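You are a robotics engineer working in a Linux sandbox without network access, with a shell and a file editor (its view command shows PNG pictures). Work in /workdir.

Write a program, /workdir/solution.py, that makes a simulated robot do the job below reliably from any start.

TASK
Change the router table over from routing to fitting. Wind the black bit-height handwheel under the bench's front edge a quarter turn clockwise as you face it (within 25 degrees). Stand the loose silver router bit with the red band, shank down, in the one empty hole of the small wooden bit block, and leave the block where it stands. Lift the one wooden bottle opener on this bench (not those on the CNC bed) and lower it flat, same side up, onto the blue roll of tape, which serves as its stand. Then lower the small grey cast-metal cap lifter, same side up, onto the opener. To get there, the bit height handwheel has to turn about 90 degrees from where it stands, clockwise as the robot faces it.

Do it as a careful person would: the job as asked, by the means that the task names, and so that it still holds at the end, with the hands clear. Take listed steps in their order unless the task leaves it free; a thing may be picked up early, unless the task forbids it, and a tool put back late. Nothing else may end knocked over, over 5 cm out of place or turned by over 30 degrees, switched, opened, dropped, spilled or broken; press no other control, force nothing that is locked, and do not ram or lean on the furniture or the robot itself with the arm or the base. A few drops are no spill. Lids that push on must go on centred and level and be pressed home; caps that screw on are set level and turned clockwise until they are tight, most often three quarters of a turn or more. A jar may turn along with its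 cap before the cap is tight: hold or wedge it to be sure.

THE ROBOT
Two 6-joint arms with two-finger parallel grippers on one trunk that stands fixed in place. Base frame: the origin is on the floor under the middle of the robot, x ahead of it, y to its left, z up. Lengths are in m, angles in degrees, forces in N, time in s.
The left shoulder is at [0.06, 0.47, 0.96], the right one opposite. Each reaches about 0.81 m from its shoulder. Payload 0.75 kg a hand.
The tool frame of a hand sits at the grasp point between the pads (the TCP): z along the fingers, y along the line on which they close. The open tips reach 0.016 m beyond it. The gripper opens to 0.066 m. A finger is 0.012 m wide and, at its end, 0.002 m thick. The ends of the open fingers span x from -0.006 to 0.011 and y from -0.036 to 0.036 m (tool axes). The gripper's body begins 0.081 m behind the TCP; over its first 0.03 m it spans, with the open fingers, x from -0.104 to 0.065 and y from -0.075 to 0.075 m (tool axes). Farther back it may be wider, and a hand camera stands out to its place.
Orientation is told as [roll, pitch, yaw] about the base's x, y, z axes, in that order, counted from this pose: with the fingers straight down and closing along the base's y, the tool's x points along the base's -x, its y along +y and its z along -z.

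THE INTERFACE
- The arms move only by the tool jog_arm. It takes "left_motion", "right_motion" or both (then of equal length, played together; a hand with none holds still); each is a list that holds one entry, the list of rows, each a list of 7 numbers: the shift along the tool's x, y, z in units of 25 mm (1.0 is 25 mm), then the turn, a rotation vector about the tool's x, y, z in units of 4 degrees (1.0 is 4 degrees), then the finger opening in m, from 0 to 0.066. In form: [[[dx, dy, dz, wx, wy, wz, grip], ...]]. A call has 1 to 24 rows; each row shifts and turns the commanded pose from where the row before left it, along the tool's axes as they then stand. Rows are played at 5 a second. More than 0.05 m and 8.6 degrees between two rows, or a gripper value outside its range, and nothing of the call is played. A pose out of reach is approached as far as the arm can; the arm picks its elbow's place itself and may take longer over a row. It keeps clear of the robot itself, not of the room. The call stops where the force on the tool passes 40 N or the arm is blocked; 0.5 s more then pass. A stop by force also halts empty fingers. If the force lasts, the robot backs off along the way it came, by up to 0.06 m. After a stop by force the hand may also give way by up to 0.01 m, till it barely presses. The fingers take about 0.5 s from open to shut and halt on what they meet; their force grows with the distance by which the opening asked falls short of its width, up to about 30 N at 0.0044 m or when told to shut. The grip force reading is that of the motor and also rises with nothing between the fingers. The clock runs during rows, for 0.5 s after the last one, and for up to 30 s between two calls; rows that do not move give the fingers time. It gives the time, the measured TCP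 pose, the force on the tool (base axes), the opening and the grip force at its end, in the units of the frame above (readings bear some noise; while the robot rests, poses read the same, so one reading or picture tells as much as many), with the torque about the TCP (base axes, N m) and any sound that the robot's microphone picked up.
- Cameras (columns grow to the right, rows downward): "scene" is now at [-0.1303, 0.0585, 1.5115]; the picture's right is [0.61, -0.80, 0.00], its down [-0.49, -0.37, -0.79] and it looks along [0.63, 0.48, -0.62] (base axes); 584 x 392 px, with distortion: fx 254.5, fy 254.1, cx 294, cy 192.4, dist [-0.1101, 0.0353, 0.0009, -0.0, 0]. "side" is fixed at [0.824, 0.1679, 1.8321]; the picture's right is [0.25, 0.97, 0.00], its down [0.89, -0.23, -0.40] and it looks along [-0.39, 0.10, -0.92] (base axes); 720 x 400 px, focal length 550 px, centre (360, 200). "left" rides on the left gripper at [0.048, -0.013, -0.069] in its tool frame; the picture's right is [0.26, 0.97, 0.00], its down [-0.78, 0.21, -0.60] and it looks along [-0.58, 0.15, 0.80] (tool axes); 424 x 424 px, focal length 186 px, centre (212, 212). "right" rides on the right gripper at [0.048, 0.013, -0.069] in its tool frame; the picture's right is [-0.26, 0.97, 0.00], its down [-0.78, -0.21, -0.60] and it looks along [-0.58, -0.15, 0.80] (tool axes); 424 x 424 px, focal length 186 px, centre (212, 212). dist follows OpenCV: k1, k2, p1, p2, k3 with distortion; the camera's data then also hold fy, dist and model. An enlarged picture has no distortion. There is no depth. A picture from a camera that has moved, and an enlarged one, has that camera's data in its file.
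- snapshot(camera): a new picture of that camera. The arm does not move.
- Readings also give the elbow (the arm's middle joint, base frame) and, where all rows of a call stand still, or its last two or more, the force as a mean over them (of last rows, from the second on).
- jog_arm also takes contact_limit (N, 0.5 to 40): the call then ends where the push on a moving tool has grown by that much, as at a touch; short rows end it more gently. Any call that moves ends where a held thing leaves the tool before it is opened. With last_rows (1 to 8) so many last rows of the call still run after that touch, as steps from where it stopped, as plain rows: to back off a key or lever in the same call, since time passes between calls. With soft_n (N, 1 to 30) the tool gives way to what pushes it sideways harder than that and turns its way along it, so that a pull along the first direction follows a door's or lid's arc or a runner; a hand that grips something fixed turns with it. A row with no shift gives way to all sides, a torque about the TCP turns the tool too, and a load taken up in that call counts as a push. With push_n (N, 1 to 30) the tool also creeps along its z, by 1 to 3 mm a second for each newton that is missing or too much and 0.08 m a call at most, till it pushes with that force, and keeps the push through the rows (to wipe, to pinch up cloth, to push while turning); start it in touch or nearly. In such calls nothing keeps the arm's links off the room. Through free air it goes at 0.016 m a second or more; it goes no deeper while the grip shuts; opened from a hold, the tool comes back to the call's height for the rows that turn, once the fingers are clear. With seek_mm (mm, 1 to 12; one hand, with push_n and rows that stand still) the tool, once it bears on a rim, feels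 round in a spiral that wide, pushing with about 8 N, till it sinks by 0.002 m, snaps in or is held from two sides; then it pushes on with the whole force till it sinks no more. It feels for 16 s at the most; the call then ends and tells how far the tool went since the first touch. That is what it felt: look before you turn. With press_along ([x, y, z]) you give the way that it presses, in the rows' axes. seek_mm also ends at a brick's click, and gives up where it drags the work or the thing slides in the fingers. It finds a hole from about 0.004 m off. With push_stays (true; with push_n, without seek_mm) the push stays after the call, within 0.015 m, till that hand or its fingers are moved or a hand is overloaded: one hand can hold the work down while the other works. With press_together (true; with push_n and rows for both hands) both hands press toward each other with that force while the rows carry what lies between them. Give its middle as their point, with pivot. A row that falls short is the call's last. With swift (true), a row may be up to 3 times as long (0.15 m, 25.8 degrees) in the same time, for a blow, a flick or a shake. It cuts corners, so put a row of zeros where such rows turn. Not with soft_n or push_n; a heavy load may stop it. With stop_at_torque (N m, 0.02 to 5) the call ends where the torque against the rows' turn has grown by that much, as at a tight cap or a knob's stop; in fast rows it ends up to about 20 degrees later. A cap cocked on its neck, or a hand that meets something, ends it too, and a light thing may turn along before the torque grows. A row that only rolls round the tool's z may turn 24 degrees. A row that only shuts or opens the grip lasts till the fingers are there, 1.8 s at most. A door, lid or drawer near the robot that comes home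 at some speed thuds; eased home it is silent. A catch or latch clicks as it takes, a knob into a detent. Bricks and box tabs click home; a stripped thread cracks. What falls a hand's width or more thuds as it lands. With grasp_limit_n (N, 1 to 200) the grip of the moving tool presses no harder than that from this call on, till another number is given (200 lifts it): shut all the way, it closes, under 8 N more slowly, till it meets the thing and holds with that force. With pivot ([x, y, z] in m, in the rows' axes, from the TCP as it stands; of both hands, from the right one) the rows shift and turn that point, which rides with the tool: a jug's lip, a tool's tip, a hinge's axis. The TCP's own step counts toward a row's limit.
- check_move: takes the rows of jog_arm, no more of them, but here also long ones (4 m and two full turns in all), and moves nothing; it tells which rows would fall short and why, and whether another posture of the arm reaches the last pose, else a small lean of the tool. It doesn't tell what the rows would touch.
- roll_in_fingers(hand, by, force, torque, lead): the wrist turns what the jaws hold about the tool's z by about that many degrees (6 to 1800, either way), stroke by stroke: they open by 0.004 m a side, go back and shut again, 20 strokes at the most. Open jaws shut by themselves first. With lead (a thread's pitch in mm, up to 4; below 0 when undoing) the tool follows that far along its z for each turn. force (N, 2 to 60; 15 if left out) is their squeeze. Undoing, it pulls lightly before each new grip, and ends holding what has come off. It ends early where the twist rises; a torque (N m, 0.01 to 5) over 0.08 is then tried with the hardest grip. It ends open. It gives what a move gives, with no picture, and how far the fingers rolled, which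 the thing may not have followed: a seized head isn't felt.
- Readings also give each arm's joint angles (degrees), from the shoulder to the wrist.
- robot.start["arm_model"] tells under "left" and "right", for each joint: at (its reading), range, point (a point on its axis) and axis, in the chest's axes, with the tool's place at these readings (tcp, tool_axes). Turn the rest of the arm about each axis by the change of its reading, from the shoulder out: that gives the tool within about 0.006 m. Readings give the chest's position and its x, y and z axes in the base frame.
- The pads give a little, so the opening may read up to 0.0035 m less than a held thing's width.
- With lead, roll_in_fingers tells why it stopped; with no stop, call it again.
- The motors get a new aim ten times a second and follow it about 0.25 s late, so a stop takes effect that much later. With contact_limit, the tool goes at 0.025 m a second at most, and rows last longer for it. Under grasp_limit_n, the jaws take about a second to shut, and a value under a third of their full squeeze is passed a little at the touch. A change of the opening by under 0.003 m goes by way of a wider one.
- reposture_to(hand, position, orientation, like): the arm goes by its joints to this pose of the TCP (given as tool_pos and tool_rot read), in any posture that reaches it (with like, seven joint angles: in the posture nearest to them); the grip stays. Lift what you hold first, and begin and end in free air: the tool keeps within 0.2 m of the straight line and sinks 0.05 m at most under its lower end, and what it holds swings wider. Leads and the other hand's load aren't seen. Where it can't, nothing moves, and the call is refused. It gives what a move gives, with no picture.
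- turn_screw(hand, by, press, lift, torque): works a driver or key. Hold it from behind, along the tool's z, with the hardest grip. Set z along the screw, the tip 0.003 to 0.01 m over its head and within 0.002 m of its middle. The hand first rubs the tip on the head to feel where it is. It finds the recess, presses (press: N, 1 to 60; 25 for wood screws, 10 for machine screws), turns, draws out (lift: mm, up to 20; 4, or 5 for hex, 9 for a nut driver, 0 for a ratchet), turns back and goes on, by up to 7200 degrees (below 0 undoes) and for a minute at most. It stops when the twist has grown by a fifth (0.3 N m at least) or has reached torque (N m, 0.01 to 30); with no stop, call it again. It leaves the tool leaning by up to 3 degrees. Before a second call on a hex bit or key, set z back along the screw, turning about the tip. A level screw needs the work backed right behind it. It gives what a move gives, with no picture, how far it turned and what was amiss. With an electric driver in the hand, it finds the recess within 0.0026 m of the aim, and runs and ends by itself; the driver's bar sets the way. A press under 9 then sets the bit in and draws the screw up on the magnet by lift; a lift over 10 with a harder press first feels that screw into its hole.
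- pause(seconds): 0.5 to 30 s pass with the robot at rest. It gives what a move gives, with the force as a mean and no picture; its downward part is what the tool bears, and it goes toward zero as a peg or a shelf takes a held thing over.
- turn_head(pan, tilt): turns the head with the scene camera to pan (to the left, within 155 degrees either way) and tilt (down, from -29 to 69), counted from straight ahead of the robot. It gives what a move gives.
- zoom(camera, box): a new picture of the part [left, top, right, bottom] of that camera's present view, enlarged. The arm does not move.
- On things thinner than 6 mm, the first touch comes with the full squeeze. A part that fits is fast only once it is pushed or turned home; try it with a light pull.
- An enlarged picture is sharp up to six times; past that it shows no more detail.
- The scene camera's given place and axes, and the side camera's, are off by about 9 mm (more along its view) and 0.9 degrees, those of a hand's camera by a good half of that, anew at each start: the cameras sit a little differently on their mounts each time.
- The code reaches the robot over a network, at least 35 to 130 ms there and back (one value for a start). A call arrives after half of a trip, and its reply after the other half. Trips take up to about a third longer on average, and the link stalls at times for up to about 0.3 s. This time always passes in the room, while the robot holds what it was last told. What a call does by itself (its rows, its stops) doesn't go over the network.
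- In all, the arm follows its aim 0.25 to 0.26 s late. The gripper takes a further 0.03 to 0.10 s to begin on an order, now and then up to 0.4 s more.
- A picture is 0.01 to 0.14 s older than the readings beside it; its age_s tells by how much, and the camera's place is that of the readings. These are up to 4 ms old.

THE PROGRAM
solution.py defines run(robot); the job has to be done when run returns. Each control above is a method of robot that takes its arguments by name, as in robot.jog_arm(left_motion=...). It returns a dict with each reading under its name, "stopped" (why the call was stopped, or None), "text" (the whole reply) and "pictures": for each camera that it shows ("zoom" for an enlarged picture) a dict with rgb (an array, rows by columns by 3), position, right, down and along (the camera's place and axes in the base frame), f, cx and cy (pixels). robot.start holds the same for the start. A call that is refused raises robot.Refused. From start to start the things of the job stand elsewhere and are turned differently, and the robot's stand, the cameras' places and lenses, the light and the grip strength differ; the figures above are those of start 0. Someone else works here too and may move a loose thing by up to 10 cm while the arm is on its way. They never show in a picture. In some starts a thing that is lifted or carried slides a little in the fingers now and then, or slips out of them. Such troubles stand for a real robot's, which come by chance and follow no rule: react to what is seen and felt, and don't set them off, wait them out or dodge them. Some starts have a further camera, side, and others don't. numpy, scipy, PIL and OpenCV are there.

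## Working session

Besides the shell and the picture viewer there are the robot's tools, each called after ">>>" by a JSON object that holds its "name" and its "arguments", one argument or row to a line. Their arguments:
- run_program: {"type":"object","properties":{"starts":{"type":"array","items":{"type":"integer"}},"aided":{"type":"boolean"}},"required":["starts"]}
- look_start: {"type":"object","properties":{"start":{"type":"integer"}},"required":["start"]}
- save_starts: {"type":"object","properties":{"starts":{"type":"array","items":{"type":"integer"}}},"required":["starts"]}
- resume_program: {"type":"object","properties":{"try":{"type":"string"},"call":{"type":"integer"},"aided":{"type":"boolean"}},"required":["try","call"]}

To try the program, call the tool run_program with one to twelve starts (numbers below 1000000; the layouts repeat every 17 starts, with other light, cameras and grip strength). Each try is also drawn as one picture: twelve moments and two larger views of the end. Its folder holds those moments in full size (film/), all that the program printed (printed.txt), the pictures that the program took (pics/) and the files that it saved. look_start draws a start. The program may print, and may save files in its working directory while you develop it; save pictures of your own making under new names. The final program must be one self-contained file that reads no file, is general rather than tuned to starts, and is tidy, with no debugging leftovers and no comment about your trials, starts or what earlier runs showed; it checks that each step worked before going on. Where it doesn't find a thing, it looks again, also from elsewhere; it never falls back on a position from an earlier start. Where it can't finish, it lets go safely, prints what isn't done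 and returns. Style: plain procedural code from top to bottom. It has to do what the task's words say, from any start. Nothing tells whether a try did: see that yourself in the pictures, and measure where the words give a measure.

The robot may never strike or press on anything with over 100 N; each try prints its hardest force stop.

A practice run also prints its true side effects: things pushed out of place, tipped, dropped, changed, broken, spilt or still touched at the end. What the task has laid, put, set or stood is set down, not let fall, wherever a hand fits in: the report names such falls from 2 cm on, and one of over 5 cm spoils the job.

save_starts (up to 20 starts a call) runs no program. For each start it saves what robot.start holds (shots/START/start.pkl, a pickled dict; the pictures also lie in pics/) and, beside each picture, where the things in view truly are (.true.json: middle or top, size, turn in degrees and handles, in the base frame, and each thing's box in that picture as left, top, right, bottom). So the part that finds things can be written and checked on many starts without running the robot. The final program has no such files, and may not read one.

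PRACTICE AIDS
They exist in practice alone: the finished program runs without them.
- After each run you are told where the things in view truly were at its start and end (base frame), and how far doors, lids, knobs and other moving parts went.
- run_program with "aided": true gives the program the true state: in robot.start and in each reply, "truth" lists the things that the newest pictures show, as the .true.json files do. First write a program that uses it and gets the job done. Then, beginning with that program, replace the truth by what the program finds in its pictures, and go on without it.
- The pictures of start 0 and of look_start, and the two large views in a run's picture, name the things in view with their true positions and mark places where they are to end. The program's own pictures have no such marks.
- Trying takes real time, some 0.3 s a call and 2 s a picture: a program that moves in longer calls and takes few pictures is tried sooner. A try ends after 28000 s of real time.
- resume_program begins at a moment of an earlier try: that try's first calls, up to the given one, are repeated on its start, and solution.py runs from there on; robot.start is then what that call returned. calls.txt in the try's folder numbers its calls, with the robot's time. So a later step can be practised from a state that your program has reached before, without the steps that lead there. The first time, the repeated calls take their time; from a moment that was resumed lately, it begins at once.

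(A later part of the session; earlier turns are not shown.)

```bash
cd /workdir; cat dev/e25.py; cat runs/033_start4/log.txt | cut -c1-220 | head -90; ls runs/033_start4
```

```text
_look=look_at_load; CNT=dict(n=0,done=False)
def look_at_load(arm):
    if arm["holds"]=="opener" and not CNT["done"]:
        p=(tool_pose(arm)@arm["load"]@[*OPENER_PIVOT,1])[:2]
        if norm(p-arm["things"]["tape"][:2,3])<CNT["d"]:
            CNT["done"]=True; log("LOOSEN")
            arm["robot"].jog_arm(**{arm["hand"]+"_motion":[[[0,0,0,0,0,0,0]]*6]},grasp_limit_n=CNT["f"])
            if CNT["again"]: arm["robot"].jog_arm(**{arm["hand"]+"_motion":[[[0,0,0,0,0,0,0]]*3]},grasp_limit_n=200)
            keep("s",zoom(CNT["job"]["scene"],tool_pose(arm)[:3,3],.45))
    _look(arm)
_release=release
def release(arm):
    arm["robot"].jog_arm(**{arm["hand"]+"_motion":[[[0,0,0,0,0,0,0]]*1]},grasp_limit_n=200)
    _release(arm)
def run(robot):
    robot = Spy(robot)
    job = dict(robot=robot, things={}, tried=[], undone=list(STEPS))
    job["arms"] = [new_arm(robot, hand, job["things"]) for hand in SIDE]
    for arm in job["arms"]: park(arm)
    find_table(job); look_around(job, list(SOLIDS))
    rng=np.random.default_rng(int(robot.start["pictures"]["scene"]["rgb"].sum()))
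    CNT.update(d=rng.choice([.16,.12,.09]),f=float(rng.choice([4,7,10])),again=rng.random()<.4); print(CNT); CNT["job"]=job
    print(carry_out(job,lay_opener,opener_is_laid))
  12   18.3 head 0.9396 [ 0.045  -0.0059 -0.0025  0.0002  0.0228  0.0028]
  14   18.3   candidate 0.839 [-0.165  0.24 ] 0
  15   18.3   match tape 0.99 1.0 [0.5481 0.791  0.    ] [ 0.      0.     -0.6892]
  15   18.3   candidate 0.692 [-0.32    0.3325] -90
  16   18.3   match opener 0.92 1.0 [-5.174  -2.9124  0.    ] [0.     0.     0.0126]
  16   18.3   candidate 0.572 [-0.255 -0.02 ] -90
  16   18.3   candidate 0.571 [-0.255 -0.02 ] 90
  16   18.3   candidate 0.432 [-0.245  0.415] 0
  16   18.3   candidate 0.431 [-0.245  0.415] 180
  17   18.3   match block 0.99 1.0 [-0.1949 -0.0134  0.    ] [ 0.      0.     -0.0263]
  17   18.3   match block 0.97 1.0 [-0.1852 -0.0348  0.    ] [0.     0.     0.0051]
  18   18.3   match block 0.3 1.0 [0.0659 0.3895 0.    ] [0.     0.     0.0835]
  18   18.3   match block 0.3 1.0 [0.0659 0.3895 0.    ] [0.     0.     0.0835]
  18   18.3   peak 0.704 [-0.1975  0.1275]
  18   18.3   peak 0.3758 [-0.08  -0.115]
  18   18.3   peak 0.371 [-0.08   0.115]
  19   18.3   candidate 0.845 [-0.1975  0.1275] 175
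  19   18.3   match lifter 0.81 1.0 [ 0.3239 -0.3328  0.    ] [ 0.      0.     -0.3073]
  21   18.3   peak 0.7915 [-0.3005  0.063 ]
  21   18.3   peak 0.2372 [-0.2185 -0.033 ]
  22   18.3   refine bit 0.9132 38.24 [-2.9927 -0.3747] 4.0 0.3617
  23   18.3 things {'tape': (-0.1645, 0.2408, 0.0, -1), 'opener': (-0.3252, 0.3296, 0.0, -90), 'block': (-0.2552, -0.02, 0.0, -90), 'lifter': (-0.1972, 0.1272, 0.0, 175), 'bit': (-0.3035, 0.0626, 0.0, 4)} missing []
  24   18.3   match tape 0.99 1.0 [ 0.0049 -0.0044  0.    ] [ 0.      0.     -0.8866]
  25   18.3   match opener 0.93 1.0 [-0.0733 -0.0237  0.    ] [ 0.      0.     -0.0273]
  26   18.3   match block 0.99 1.0 [0.0066 0.0046 0.    ] [0.     0.     0.0043]
  27   18.3   match lifter 0.8 1.0 [ 0.0157 -0.0071  0.    ] [0.     0.     0.0119]
  28   18.3   refine bit 0.9038 37.6 [-0.0975 -0.1126] 4.5 0
  28   18.3 things {'tape': (-0.1644, 0.2408, 0.0, -2), 'opener': (-0.3252, 0.3296, 0.0, -90), 'block': (-0.2552, -0.02, 0.0, -90), 'lifter': (-0.1972, 0.1272, 0.0, 175), 'bit': (-0.3036, 0.0625, 0.0, 4)} missing []
  28   18.3 PLAN opener place 0.295 left (0, -32, 0, 0) [-0.1644  0.2408  0.025 ] 10 [1.   0.79 1.  ]
  33   35.7   mounting left 0.7518 [-0.0062 -0.0026  0.0081  0.0022  0.0014 -0.0002]
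  33   35.7   mounting left 0.7518 [-0.0062 -0.0026  0.0081  0.0022  0.0014 -0.0001]
  33   35.7 mount left 0.7518
  35   37.2   look left 59 1.0 [ 9.6815 -4.0505  0.6246] [-0.2081 -0.615   0.5905]
  38   42.5   look left 227 0.8585 [ 0.5745  3.8765 -0.0516] [-0.5504 -0.1585 -0.1345]
  40   49.6   move left [-0.3252  0.4423  0.0643] miss [0.0939 1.024  2.2343] [0. 0. 0.]
  42   50.7   look left 292 0.8395 [ 0.8216 -0.4179  0.6503] [ 0.0033 -0.0032  0.3689]
  43   50.7   match opener 0.68 1.0 [ 0.6354 -0.3339  0.    ] [0.     0.     0.7934]
  44   53.3   move left [-0.326   0.4287  0.0423] miss [1.4018 0.0769 0.0693] [0. 0. 0.]
  45   55.6   move left [-0.326   0.4287  0.0193] miss [-0.9735 -0.0551  0.9159] [0. 0. 0.]
  46   57.0 gripped opener 0.05 32.5
  47   59.4   move left [-0.3266  0.4269  0.0475] miss [ 0.5741  1.3914 -0.1161] [0. 0. 0.]
  49   60.5   look left 148 0.6696 [-0.0685 -0.0635  0.0883] [0.0375 0.0145 0.0649]
  49   60.5   match opener 0.9 1.0 [-0.8681  2.9204  0.9575] [0.0011 0.0636 0.1742]
  49   60.5 lifted opener 0.05 0.8246
  52   64.2   look left 81 0.9091 [-0.2503 -0.1004 -0.1077] [-0.05   -0.0307 -0.0743]
  52   64.2   match opener 0.61 1.0 [ 0.2002 -0.2342  2.243 ] [-1.0544 -0.3316  0.0712]
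  52   64.2   match opener 0.62 1.0 [-0.0034  3.3811  8.3094] [-1.0638 -0.495   0.1565]
  52   64.2   match opener 0.6 1.0 [-0.1793 -3.9126 -3.7746] [-1.0481 -0.1934 -0.2941]
  52   64.2   match opener 0.62 1.0 [ 0.8416 -6.8317 11.2953] [-3.7724 -0.5247  0.0444]
  52   64.2   match opener 0.5 1.0 [ 1.1972  3.209  -2.4385] [-1.3808 -1.2074 -0.0266]
  52   64.2   match opener 0.37 1.0 [ 5.6644 -6.0587 14.1882] [-9.6011 -2.468   1.9492]
  52   64.2   match opener 0.53 1.0 [ -3.5355  -0.4393 -12.981 ] [ 7.9941  1.1841 -1.8809]
  52   64.2   sag 0.0052 0.0052 0.05 [-0.3022  0.2098  0.0454]
  53   67.2 LOOSEN
  57   70.2   match opener 0.66 1.0 [0.2082 0.3842 0.5661] [ 0.1515 -1.0039  0.1017]
  57   70.2   sag 0.0081 0.008 0.0507 [-0.2681  0.2065  0.0461]
  60   73.9   look left 46 0.9767 [-0.3575  0.0219  0.0596] [ 0.0224 -0.0328 -0.0982]
  60   73.9   match opener 0.86 1.0 [ -0.7913   1.3713 -11.2014] [ 4.8347  2.7471 -0.0672]
  60   73.9   sag 0.0191 0.0191 0.0507 [-0.2357  0.2073  0.0266]
  63   77.9   look left 81 0.68 [-0.6349  0.5996 -0.4633] [ 0.4794 -0.0798 -0.2382]
  63   77.9   match opener 0.87 1.0 [-1.2762  1.8908 -7.9147] [ 3.7211  2.1856 -0.1278]
  63   77.9   sag 0.0188 0.0377 0.051 [-0.221   0.2106  0.0262]
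  64   82.5 TEXT jog_arm ['stopped in row 18 (left hand): the held thing left the tool; the commanded pose is now the measured one']
  64   82.5 STOP [ -10.9557   25.9695   94.3449   34.4937   67.9553 -111.3654] 0.0255 ["left joints allow a turn about the tool's z of: [60.0, -280.0]", 'stopped in row 18 (left hand): the held thing left the tool; the c
  66   83.6   look left 64 0.6538 [0.3945 0.3306 0.6923] [ 0.3861 -0.1012 -0.231 ]
  66   83.6   match opener 0.41 1.0 [-4.6062 -0.2548  5.318 ] [-2.4309  0.1896 -1.9193]
  66   83.6   match opener 0.41 1.0 [-1.2522 -1.9803  2.7656] [-3.3288 -1.916  -0.9712]
  66   83.6   match opener 0.42 1.0 [-5.4546 -1.4356  1.8706] [-1.1926 -0.3873 -2.6459]
  66   83.6   match opener 0.35 1.0 [-2.588   0.1912  3.4146] [-2.7353 -0.6032 -1.7933]
  66   83.6   match opener 0.34 1.0 [-3.5032 -0.1696  3.3116] [-1.3133 -0.2326 -1.9281]
  66   83.6   match opener 0.43 1.0 [ 0.3415 -3.1586 21.9366] [-9.5338 -1.0797  0.3301]
  66   83.6   match opener 0.32 1.0 [ -3.6893  -1.1324 -16.818 ] [ 7.4897  0.8222 -2.7296]
  67   86.5   move left [-0.3266  0.4269  0.0285] miss [ 4.7512 -0.2259 16.4127] [0. 0. 0.]
  68   88.8   move left [-0.3266  0.4269  0.0285] miss [ 5.4467  0.0763 14.3055] [0.0065 1.     0.0134]
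  71   94.2   move left [-0.3216  0.4268  0.0694] miss [ 3.2193 -0.0108 14.5067] [0. 0. 0.]
  72   96.3   move left [-0.3216  0.4268  0.0694] miss [ 2.6191 -1.6399  6.568 ] [ 0.0076  0.9591 -0.0506]
  76  104.3   match tape 0.76 1.0 [ 0.4004 -0.0863  0.    ] [ 0.     0.    -0.555]
  77  104.3   match opener 0.36 1.0 [ 2.5823 -2.4965  0.    ] [ 0.      0.     -5.0751]
  78  104.3   match block 0.99 1.0 [-0.008   0.0023  0.    ] [ 0.      0.     -0.0043]
  79  104.3   match lifter 0.81 1.0 [-0.0084 -0.0018  0.    ] [ 0.      0.     -0.0318]
  80  104.3   refine bit 0.9143 38.24 [0.1098 0.1708] 4.0 0
  82  104.3   candidate 0.544 [-0.2925  0.33  ] -80
  83  104.3   match opener 0.54 1.0 [ 3.8843 -0.8978  0.    ] [0.     0.     2.4529]
  87  104.3   candidate 0.538 [-0.2925  0.33  ] -80
  88  104.3   match opener 0.57 1.0 [ 3.7721 -0.9478  0.    ] [0.     0.     2.4175]
  88  104.3 things {'tape': (-0.164, 0.2407, 0.0, -2), 'opener': (-0.2887, 0.3291, 0.0, -78), 'block': (-0.2552, -0.02, 0.0, -90), 'lifter': (-0.1972, 0.1272, 0.0, 175), 'bit': (-0.3035, 0.0627, 0.0, 4)} missing []
  89  104.3   match tape 0.76 1.0 [ 0.012  -0.0072  0.    ] [ 0.      0.     -0.1086]
  90  104.3   match opener 0.59 1.0 [ 0.0499 -0.038   0.    ] [0.     0.     0.0262]
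  91  104.3   match block 0.99 1.0 [ 0.0063 -0.005   0.    ] [ 0.      0.     -0.0015]
  92  104.3   match lifter 0.8 1.0 [-0.0112  0.0164  0.    ] [ 0.      0.     -0.0109]
calls.txt
film
film.png
log.txt
pics
printed.txt
rec.pkl
solution.py
```

View /workdir/runs/033_start4/film.png

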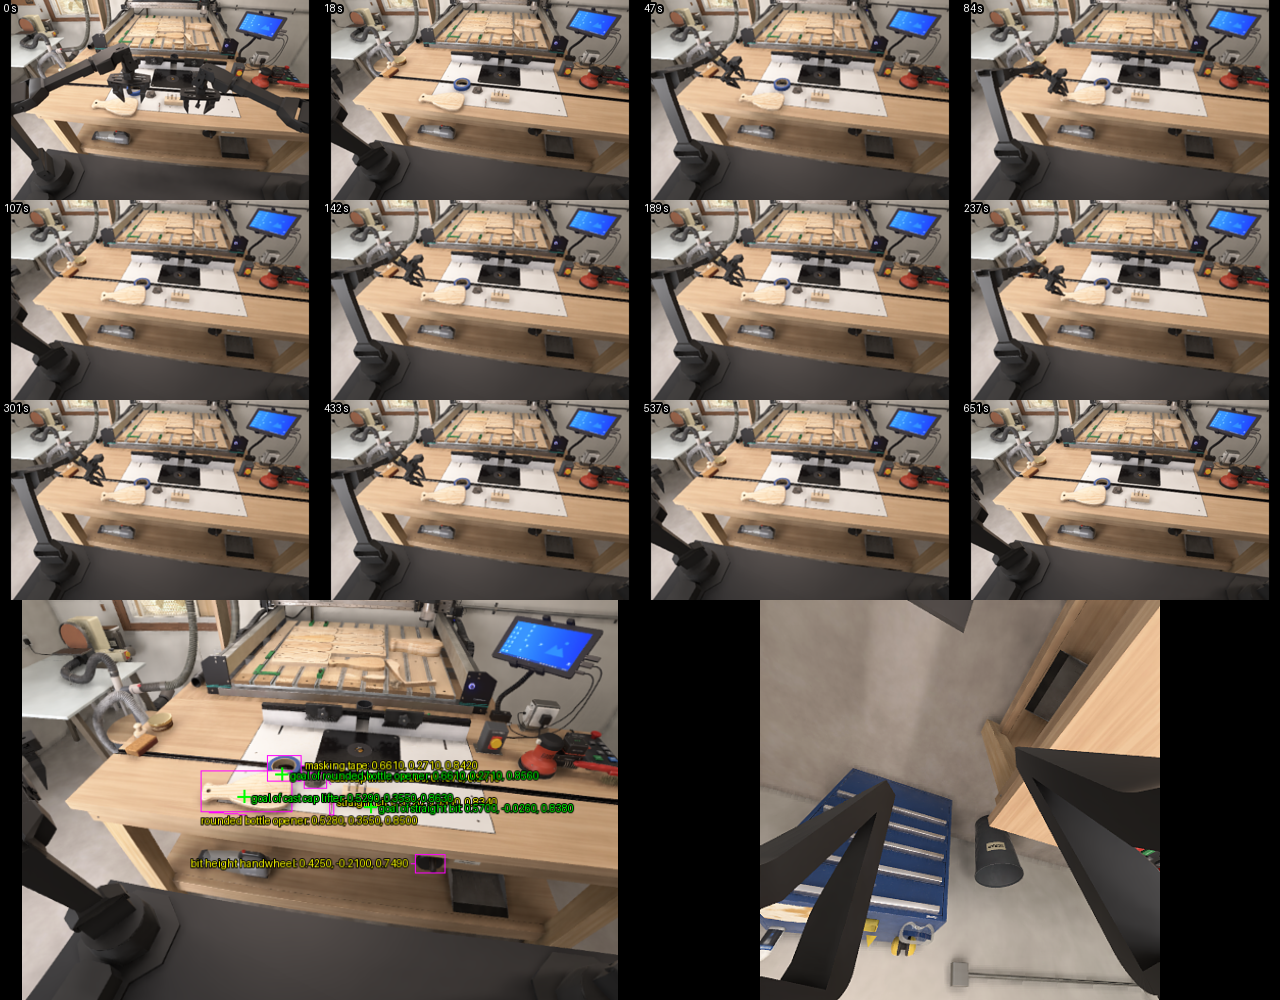

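```bash
cd /workdir; grep -E "PLAN|STOP|gripped|lifted|things" runs/033_start4/log.txt | cut -c1-200 | sed -n 1,30p; for s in 1 13 30 6; do echo == $s; grep -E "PLAN|STOP|gripped|lifted|sag|LOOSEN" runs/033_start$s/log.txt | cut -c1-160; done
```

```text
  23   18.3 things {'tape': (-0.1645, 0.2408, 0.0, -1), 'opener': (-0.3252, 0.3296, 0.0, -90), 'block': (-0.2552, -0.02, 0.0, -90), 'lifter': (-0.1972, 0.1272, 0.0, 175), 'bit': (-0.3035, 0.0626, 0.0,
  28   18.3 things {'tape': (-0.1644, 0.2408, 0.0, -2), 'opener': (-0.3252, 0.3296, 0.0, -90), 'block': (-0.2552, -0.02, 0.0, -90), 'lifter': (-0.1972, 0.1272, 0.0, 175), 'bit': (-0.3036, 0.0625, 0.0,
  28   18.3 PLAN opener place 0.295 left (0, -32, 0, 0) [-0.1644  0.2408  0.025 ] 10 [1.   0.79 1.  ]
  46   57.0 gripped opener 0.05 32.5
  49   60.5 lifted opener 0.05 0.8246
  64   82.5 STOP [ -10.9557   25.9695   94.3449   34.4937   67.9553 -111.3654] 0.0255 ["left joints allow a turn about the tool's z of: [60.0, -280.0]", 'stopped in row 18 (left hand): the held thing 
  88  104.3 things {'tape': (-0.164, 0.2407, 0.0, -2), 'opener': (-0.2887, 0.3291, 0.0, -78), 'block': (-0.2552, -0.02, 0.0, -90), 'lifter': (-0.1972, 0.1272, 0.0, 175), 'bit': (-0.3035, 0.0627, 0.0, 
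  93  104.3 things {'tape': (-0.164, 0.2407, 0.0, -2), 'opener': (-0.2887, 0.329, 0.0, -78), 'block': (-0.2552, -0.02, 0.0, -90), 'lifter': (-0.1972, 0.1272, 0.0, 175), 'bit': (-0.3036, 0.0625, 0.0, 4
  93  104.3 PLAN opener place 0.1506 left (0, -32, 0, 0) [-0.164   0.2407  0.025 ] 12 [1.   0.79 1.  ]
 113  128.9 things {'tape': (-0.164, 0.2407, 0.0, -2), 'block': (-0.2552, -0.02, 0.0, -90), 'lifter': (-0.1972, 0.1272, 0.0, 175), 'bit': (-0.3034, 0.0626, 0.0, 4), 'opener': (-0.2886, 0.3291, 0.0, -7
 121  128.9 things {'tape': (-0.164, 0.2407, 0.0, -2), 'block': (-0.2552, -0.02, 0.0, -90), 'lifter': (-0.1971, 0.1272, 0.0, 175), 'bit': (-0.3035, 0.0625, 0.0, 4), 'opener': (-0.2889, 0.3291, 0.0, -7
 121  128.9 PLAN opener place -0.0994 left (0, -32, 0, 0) [-0.164   0.2407  0.025 ] 12 [1.   0.79 1.  ]
 136  154.9 things {'tape': (-0.164, 0.2407, 0.0, -2), 'block': (-0.2552, -0.02, 0.0, -90), 'lifter': (-0.1972, 0.1272, 0.0, 175), 'bit': (-0.3034, 0.0626, 0.0, 4), 'opener': (-0.2889, 0.329, 0.0, -78
 144  154.9 things {'tape': (-0.164, 0.2407, 0.0, -2), 'block': (-0.2552, -0.02, 0.0, -90), 'lifter': (-0.1971, 0.1272, 0.0, 175), 'bit': (-0.3035, 0.0625, 0.0, 4), 'opener': (-0.2888, 0.329, 0.0, -78
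 144  154.9 PLAN opener place -0.3494 left (0, -32, 0, 0) [-0.164   0.2407  0.025 ] 12 [1.   0.79 1.  ]
 159  178.2 things {'tape': (-0.164, 0.2407, 0.0, -2), 'block': (-0.2552, -0.02, 0.0, -90), 'lifter': (-0.1972, 0.1272, 0.0, 175), 'bit': (-0.3035, 0.0626, 0.0, 4), 'opener': (-0.2887, 0.3291, 0.0, -7
 167  178.2 things {'tape': (-0.164, 0.2407, 0.0, -2), 'block': (-0.2552, -0.02, 0.0, -90), 'lifter': (-0.1971, 0.1272, 0.0, 175), 'bit': (-0.3035, 0.0625, 0.0, 4), 'opener': (-0.289, 0.329, 0.0, -78)
 167  178.2 PLAN opener place -0.5994 left (0, -32, 0, 0) [-0.164   0.2407  0.025 ] 12 [1.   0.79 1.  ]
 182  201.6 things {'tape': (-0.164, 0.2407, 0.0, -2), 'block': (-0.2552, -0.02, 0.0, -90), 'lifter': (-0.1971, 0.1272, 0.0, 175), 'bit': (-0.3034, 0.0627, 0.0, 4), 'opener': (-0.2886, 0.3291, 0.0, -7
 187  201.6 things {'tape': (-0.164, 0.2407, 0.0, -2), 'block': (-0.2552, -0.02, 0.0, -90), 'lifter': (-0.1971, 0.1272, 0.0, 175), 'bit': (-0.3036, 0.0625, 0.0, 4), 'opener': (-0.2886, 0.329, 0.0, -78
 187  201.6 PLAN opener place -0.8494 left (0, -32, 0, 0) [-0.164   0.2407  0.025 ] 12 [1.   0.79 1.  ]
 202  223.2 things {'tape': (-0.164, 0.2407, 0.0, -2), 'block': (-0.2552, -0.02, 0.0, -90), 'lifter': (-0.1972, 0.1272, 0.0, 175), 'bit': (-0.3036, 0.0625, 0.0, 4), 'opener': (-0.2888, 0.3291, 0.0, -7
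 210  223.2 things {'tape': (-0.164, 0.2407, 0.0, -2), 'block': (-0.2552, -0.02, 0.0, -90), 'lifter': (-0.1971, 0.1272, 0.0, 175), 'bit': (-0.3035, 0.0627, 0.0, 4), 'opener': (-0.2886, 0.3291, 0.0, -7
 210  223.2 PLAN opener place -1.0994 left (0, -32, 0, 0) [-0.164   0.2407  0.025 ] 12 [1.   0.79 1.  ]
 225  246.4 things {'tape': (-0.164, 0.2407, 0.0, -2), 'block': (-0.2552, -0.02, 0.0, -90), 'lifter': (-0.1972, 0.1272, 0.0, 175), 'bit': (-0.3035, 0.0625, 0.0, 4), 'opener': (-0.2887, 0.3291, 0.0, -7
 230  246.4 things {'tape': (-0.164, 0.2407, 0.0, -2), 'block': (-0.2552, -0.02, 0.0, -90), 'lifter': (-0.1972, 0.1272, 0.0, 175), 'bit': (-0.3036, 0.0625, 0.0, 4), 'opener': (-0.2886, 0.329, 0.0, -78
 230  246.4 PLAN opener place -1.3494 left (0, -32, 0, 0) [-0.164   0.2407  0.025 ] 12 [1.   0.79 1.  ]
 245  267.9 things {'tape': (-0.164, 0.2407, 0.0, -2), 'block': (-0.2552, -0.02, 0.0, -90), 'lifter': (-0.1971, 0.1272, 0.0, 175), 'bit': (-0.3034, 0.0627, 0.0, 4), 'opener': (-0.2885, 0.3291, 0.0, -7
 253  267.9 things {'tape': (-0.164, 0.2407, 0.0, -2), 'block': (-0.2552, -0.02, 0.0, -90), 'lifter': (-0.1971, 0.1272, 0.0, 175), 'bit': (-0.3036, 0.0625, 0.0, 4), 'opener': (-0.2888, 0.3291, 0.0, -7
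 253  267.9 PLAN opener place -1.5994 left (0, -32, 0, 0) [-0.164   0.2407  0.025 ] 12 [1.   0.79 1.  ]
== 1
  32   18.0 PLAN opener place 0.5618 left (0, -32, 0, 0) [-0.1841  0.2645  0.025 ] -30 [1.   0.79 1.  ]
  67   64.0 PLAN opener place 0.3918 left (0, -32, 0, 0) [-0.1842  0.2645  0.025 ] -30 [1.   0.79 1.  ]
  76   83.9 gripped opener 0.0504 23.9
  77   86.3 LOOSEN
  82   90.3 lifted opener 0.0504 5.8624
  98  106.6 PLAN opener place 0.1418 left (0, -32, 0, 0) [-0.1842  0.2645  0.025 ] -30 [1.   0.79 1.  ]
 107  124.5 gripped opener 0.0502 24.2
 110  128.0 lifted opener 0.0502 0.7921
 113  131.4   sag 0.0111 0.0115 0.0502 [-0.2976  0.2835  0.047 ]
 116  135.2   sag 0.0112 0.0046 0.0502 [-0.2719  0.2734  0.0349]
 119  139.5   sag 0.0094 0.01 0.0502 [-0.2487  0.2624  0.0443]
 122  143.3   sag 0.0003 0.0046 0.0502 [-0.2169  0.2482  0.0409]
 125  147.3   sag 0.0006 0.0047 0.0502 [-0.1866  0.2355  0.0412]
 128  151.4   sag 0.0008 0.0047 0.0502 [-0.152   0.2225  0.0413]
 131  155.8   sag 0.0001 0.0047 0.0502 [-0.1181  0.2139  0.0399]
 134  161.0   sag 0.0001 0.0047 0.0502 [-0.0843  0.2045  0.0393]
 137  164.3   sag 0.0004 0.0046 0.0502 [-0.0819  0.2039  0.0402]
== 13
  30   23.5 PLAN opener swivel 0.0702 left (0, 0, 0, 0) [-0.3154  0.502   0.    ] -141 [1.   0.93 0.98]
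  48   66.0 gripped opener 0.0492 26.9
  58   78.0 PLAN opener place 0.4251 left (0, -32, 0, 0) [-0.184   0.2647  0.025 ] -2 [1.   0.79 1.  ]
  77   96.7 PLAN opener place 0.1574 left (0, -28, 0, 0) [-0.184   0.2647  0.025 ] 5 [0.77 0.79 1.  ]
  87  120.9 gripped opener 0.0498 26.8
  90  124.5 lifted opener 0.0498 0.8254
  94  132.9   sag 0.0004 0.0029 0.0498 [-0.3096  0.3446  0.0408]
  97  136.8   sag 0.0006 0.0029 0.0498 [-0.2892  0.3126  0.0417]
  98  139.3 LOOSEN
 103  143.7   sag 0.0197 0.02 0.0502 [-0.2716  0.2944  0.0245]
 106  147.6   sag 0.0012 0.0208 0.0502 [-0.2658  0.2873  0.0387]
 109  151.7   sag 0.0018 0.0214 0.0502 [-0.2408  0.2613  0.0363]
 112  155.7   sag 0.0022 0.022 0.0502 [-0.2114  0.2389  0.0386]
 115  159.8   sag 0.0026 0.0226 0.0502 [-0.1773  0.2239  0.0361]
 118  164.1   sag 0.0031 0.0228 0.0502 [-0.1438  0.2156  0.036 ]
 121  168.3   sag 0.0034 0.0229 0.0502 [-0.1136  0.2144  0.0311]
 124  172.7   sag 0.005 0.0243 0.0502 [-0.0761  0.2223  0.0336]
 127  177.3   sag 0.0066 0.0259 0.0502 [-0.047   0.2425  0.0321]
 130  182.2   sag 0.007 0.0261 0.0502 [-0.0491  0.2708  0.0319]
 133  186.3   sag 0.0072 0.0263 0.0502 [-0.0663  0.2746  0.0359]
== 30
  29   24.2 PLAN opener swivel 0.0886 left (0, 0, 0, 0) [-0.3089  0.492   0.    ] -151 [1.   0.93 0.98]
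  47   66.9 gripped opener 0.0493 32.9
  56   76.8 PLAN opener place 0.3934 left (0, -30, 0, 0) [-0.1841  0.2647  0.025 ] -2 [0.83 0.79 1.  ]
  65   94.1 gripped opener 0.0499 33.3
  68   97.6 lifted opener 0.0499 1.7387
  71  101.4   sag 0.0004 0.0058 0.0499 [-0.3947  0.4143  0.0097]
  74  104.8   sag 0.0004 0.0058 0.0499 [-0.3827  0.3879  0.0107]
  77  108.4   sag 0.0093 0.0136 0.0496 [-0.3692  0.363   0.0015]
  80  112.2   sag 0.0097 0.0139 0.0496 [-0.3454  0.3281  0.0173]
  83  115.8   sag 0.0097 0.014 0.0496 [-0.323   0.3054  0.0319]
  84  118.2 LOOSEN
  88  121.3   sag 0.0195 0.0237 0.0503 [-0.3024  0.2877  0.0241]
  91  125.4   sag 0.0186 0.0421 0.0503 [-0.2907  0.2773  0.0257]
 112  153.7 PLAN opener place 0.1368 left (0, -28, 0, 0) [-0.1841  0.2647  0.025 ] -2 [0.87 0.79 1.  ]
 121  174.6 gripped opener 0.0499 32.7
 124  178.2 lifted opener 0.0499 1.0836
 127  181.7   sag 0.0003 0.0047 0.0499 [-0.3997  0.4244  0.0127]
 130  185.4   sag 0.011 0.0125 0.0499 [-0.3815  0.3851  0.0013]
 131  188.2 STOP [  16.4399   44.5858   63.2257   28.0711   86.6711 -123.7878] 0.0108 ["left joints allow a turn about the tool's z of: [50.0, -290.0]", 'stoppe
 147  198.0 PLAN opener swivel 0.3203 left (0, 0, 0, 0) [-0.2942  0.4627  0.    ] -133 [1.   0.93 0.98]
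 158  223.5 gripped opener 0.0493 33.1
 167  231.0 PLAN opener place 0.4451 left (0, -32, 0, 0) [-0.1841  0.2647  0.025 ] -4 [1.   0.79 1.  ]
 186  249.1 PLAN opener place 0.1951 left (0, -32, 0, 0) [-0.1841  0.2647  0.025 ] -4 [1.   0.79 1.  ]
 197  274.6 gripped opener 0.0501 33.0
 200  278.1 lifted opener 0.0501 0.5104
 203  281.8   sag 0.0003 0.0038 0.0501 [-0.3599  0.3105  0.0285]
 206  285.4   sag 0.0004 0.0037 0.0501 [-0.3385  0.2836  0.0396]
 209  289.0   sag 0.0009 0.0037 0.0501 [-0.3156  0.2625  0.0395]
 212  292.8   sag 0.0006 0.0037 0.0501 [-0.2782  0.2365  0.0392]
 215  296.6   sag 0.0141 0.0153 0.0498 [-0.2483  0.2225  0.026 ]
 218  300.7   sag 0.0003 0.0156 0.0498 [-0.2324  0.2135  0.0388]
 221  304.7   sag 0.0009 0.016 0.0498 [-0.2026  0.2066  0.0391]
 224  308.9   sag 0.001 0.016 0.0498 [-0.1662  0.2083  0.0386]
 227  313.1   sag 0.0008 0.016 0.0498 [-0.1319  0.2162  0.0309]
 230  317.2   sag 0.0008 0.0161 0.0498 [-0.0993  0.2286  0.0324]
 233  321.5   sag 0.0012 0.0165 0.0498 [-0.0716  0.2487  0.0327]
 236  326.3   sag 0.0014 0.0166 0.0498 [-0.0662  0.2583  0.0336]
== 6
  26   17.4 PLAN opener place 0.4868 left (0, -32, 0, 0) [-0.1841  0.2645  0.025 ] 0 [0.81 0.79 1.  ]
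  45   57.8 gripped opener 0.0502 28.6
  48   61.3 lifted opener 0.0502 0.5651
  51   65.1   sag 0.0004 0.0053 0.0502 [-0.3079  0.2166  0.0441]
  54   69.0   sag 0.0013 0.0053 0.0502 [-0.2742  0.2238  0.0469]
  55   71.7 LOOSEN
  59   74.6   sag 0.0188 0.02 0.0509 [-0.2492  0.241   0.0331]
  62   78.8   sag 0.0187 0.0372 0.0509 [-0.2332  0.2465  0.0315]
  83  104.5 PLAN opener place 0.3168 left (0, -32, 0, 0) [-0.1841  0.2645  0.025 ] 2 [0.82 0.79 1.  ]
 103  125.2 PLAN opener swivel 0.4419 left (0, 0, 0, 0) [-0.3508  0.3878  0.    ] -78 [1.   0.93 0.98]
 113  146.5 gripped opener 0.0493 29.2
 122  153.8 PLAN opener place 0.5918 left (0, -32, 0, 0) [-0.1841  0.2645  0.025 ] 1 [0.79 0.79 1.  ]
 132  172.5 gripped opener 0.0502 29.1
 135  176.0 lifted opener 0.0502 1.7359
 138  179.8   sag 0.0011 0.0074 0.0502 [-0.3213  0.2798  0.0403]
 141  183.7   sag 0.0012 0.0074 0.0502 [-0.2858  0.2827  0.0514]
 144  187.5   sag 0.0013 0.0074 0.0502 [-0.2604  0.2987  0.0452]
 147  191.3   sag 0.0013 0.0074 0.0502 [-0.2241  0.3164  0.0449]
 150  195.0   sag 0.0015 0.0075 0.0502 [-0.1924  0.3321  0.0427]
 153  198.7   sag 0.0018 0.0075 0.0502 [-0.1596  0.3416  0.0463]
 156  202.3   sag 0.002 0.0075 0.0502 [-0.1316  0.3472  0.049 ]
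 159  206.0   sag 0.0019 0.0075 0.0502 [-0.0976  0.3418  0.047 ]
 162  210.1   sag 0.0019 0.0075 0.0502 [-0.0738  0.3165  0.0432]
 165  213.8   sag 0.0021 0.0075 0.0502 [-0.0674  0.2839  0.0392]
 168  217.2   sag 0.0021 0.0076 0.0502 [-0.0681  0.2678  0.0371]
```

```bash
cd /workdir; awk '$1>=32 && $1<=67' runs/033_start1/log.txt | cut -c1-170 | grep -v "things\|peak"; echo; awk '$1>=58 && $1<=68' runs/033_start13/log.txt | cut -c1-170| grep -v "things\|peak"; echo; awk '$1>=167 && $1<=177' runs/033_start30/log.txt | cut -c1-170| grep -v "things\|peak"; echo;  awk '$1>=83 && $1<=93' runs/033_start6/log.txt | cut -c1-170| grep -v "things\|peak"
```

```text
  32   18.0 PLAN opener place 0.5618 left (0, -32, 0, 0) [-0.1841  0.2645  0.025 ] -30 [1.   0.79 1.  ]
  37   35.1   mounting left 0.7647 [ 0.0024  0.0003 -0.0022 -0.0104 -0.006  -0.0052]
  37   35.1   mounting left 0.7647 [ 0.0024  0.0003 -0.0022 -0.0104 -0.006  -0.0052]
  37   35.1 mount left 0.7647
  39   36.5   look left 94 0.8864 [-4.5365 -6.965   1.911 ] [-0.3693 -1.8089  0.6775]
  41   43.8   legs 3 41.6359 [ 0.1029 -0.1752 -0.0112  0.0711  0.0164 -0.0629] [-6.3, 3.0, -3.3]
  43   44.8   look left 214 0.8844 [1.4941 0.2181 0.0461] [ 0.0185 -0.0795  0.0552]
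  45   52.1   legs 3 41.5689 [ 0.0015  0.1743  0.079   0.2159  0.1835 -0.0311] [-3.7, -1.1, -0.5]
  46   54.7   move left [-0.3251  0.4425  0.0643] miss [0.1596 0.34   0.4083] [0. 0. 0.]
  48   55.7   look left 317 0.8692 [-0.6261  0.4004 -0.3866] [0.0011 0.0326 0.1907]
  49   55.7   match opener 0.22 1.0 [-5.3876 -0.0759  0.    ] [ 0.      0.     -4.9466]
  50   55.7   match tape 0.97 1.0 [-0.016 -0.01   0.   ] [ 0.      0.     -0.2225]
  51   55.7   match block 0.98 1.0 [-0.0161 -0.0104  0.    ] [0.     0.     0.0111]
  52   55.7   match lifter 0.96 1.0 [0.0246 0.0046 0.    ] [0.     0.     0.0265]
  53   55.7   refine bit 0.7025 38.72 [ 0.1261 -0.0079] 5.0 0
  57   64.0   candidate 0.608 [-0.3075  0.4   ] -90
  58   64.0   match opener 0.85 1.0 [-6.0249 -4.5647  0.    ] [0.     0.     0.0145]
  59   64.0   match tape 0.97 1.0 [0.0017 0.0024 0.    ] [ 0.      0.     -0.1904]
  60   64.0   match opener 0.87 1.0 [0.017 0.008 0.   ] [0.     0.     0.0074]
  61   64.0   match block 0.98 1.0 [ 0.007  -0.0061  0.    ] [ 0.      0.     -0.0099]
  62   64.0   match lifter 0.96 1.0 [-0.0205 -0.0066  0.    ] [ 0.     0.    -0.055]
  63   64.0   refine bit 0.6815 38.72 [-0.0105 -0.1184] 5.0 0
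  66   64.0   refine bit 0.8358 39.52 [-3.1294 -0.3319] 4.5 0.3195
  67   64.0 PLAN opener place 0.3918 left (0, -32, 0, 0) [-0.1842  0.2645  0.025 ] -30 [1.   0.79 1.  ]

  58   78.0   refine bit 0.9465 37.76 [ 0.0283 -0.0242] 4.5 0
  58   78.0 PLAN opener place 0.4251 left (0, -32, 0, 0) [-0.184   0.2647  0.025 ] -2 [1.   0.79 1.  ]
  60   85.7   move left [-0.2253  0.5716  0.0643] miss [ 1.6406 -0.3078  0.8179] [0. 0. 0.]
  62   86.8   look left 114 0.8302 [ 0.5417 -2.0239  0.2835] [-0.175  -0.2097  0.0967]
  63   86.8   match opener 0.14 0.74 [ 4.8203 -6.4512  0.    ] [0.     0.     4.7742]
  64   86.8   match tape 0.98 1.0 [-0.0025  0.0007  0.    ] [ 0.      0.     -0.2047]
  65   86.8   match block 0.93 1.0 [0.0113 0.0122 0.    ] [ 0.      0.     -0.0174]
  66   86.8   match lifter 0.97 1.0 [-0.0009 -0.0058  0.    ] [0.     0.     0.0123]
  67   86.8   refine bit 0.945 38.08 [-0.0436  0.0318] 4.5 0

 167  231.0   refine bit 0.8979 35.68 [ 0.2401 -0.121 ] 4.5 0
 167  231.0 PLAN opener place 0.4451 left (0, -32, 0, 0) [-0.1841  0.2647  0.025 ] -4 [1.   0.79 1.  ]
 169  238.4   move left [-0.217   0.5446  0.0643] miss [ 0.6053  0.3875 -0.7217] [-0.0481  0.0545  0.1055]
 171  239.5   look left 146 0.907 [ 0.2319 -0.2305  0.3395] [-0.0598 -0.1244  0.0737]
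 172  239.5   match opener 0.18 0.8 [-1.386  -2.4605  0.    ] [0.     0.     0.3939]
 173  239.5   match tape 0.98 1.0 [ 0.0001 -0.0021  0.    ] [0.     0.     0.0539]
 174  239.5   match block 0.95 1.0 [0.0024 0.0042 0.    ] [ 0.      0.     -0.0061]
 175  239.5   match lifter 0.8 1.0 [ 0.0173 -0.005   0.    ] [0.     0.     0.0111]
 176  239.5   refine bit 0.9054 36.32 [ 0.0893 -0.0633] 4.5 0

  83  104.5   refine bit 0.9006 35.04 [-0.0436 -0.0443] 4.5 0
  83  104.5 PLAN opener place 0.3168 left (0, -32, 0, 0) [-0.1841  0.2645  0.025 ] 2 [0.82 0.79 1.  ]
  86  115.9   move left [-0.3219  0.4421  0.0643] miss [ 3.0044 -0.0346 -1.278 ] [ 0.0257  0.2758 -0.0712]
  88  117.0   look left 321 0.8229 [ 0.5015 -0.1182  0.0809] [-0.0122  0.0467  0.038 ]
  89  117.0   match opener 0.19 1.0 [ 3.2063 -1.1069  0.    ] [0.     0.     3.1792]
  90  117.0   match tape 0.99 1.0 [-0.0153 -0.0081  0.    ] [0.     0.     0.0953]
  91  117.0   match block 0.97 1.0 [ 0.0064 -0.0095  0.    ] [ 0.      0.     -0.0052]
  92  117.0   match lifter 0.9 1.0 [ 0.0139 -0.0005  0.    ] [ 0.      0.     -0.0075]
  93  117.0   refine bit 0.8944 35.52 [ 0.0196 -0.0478] 4.5 0
```

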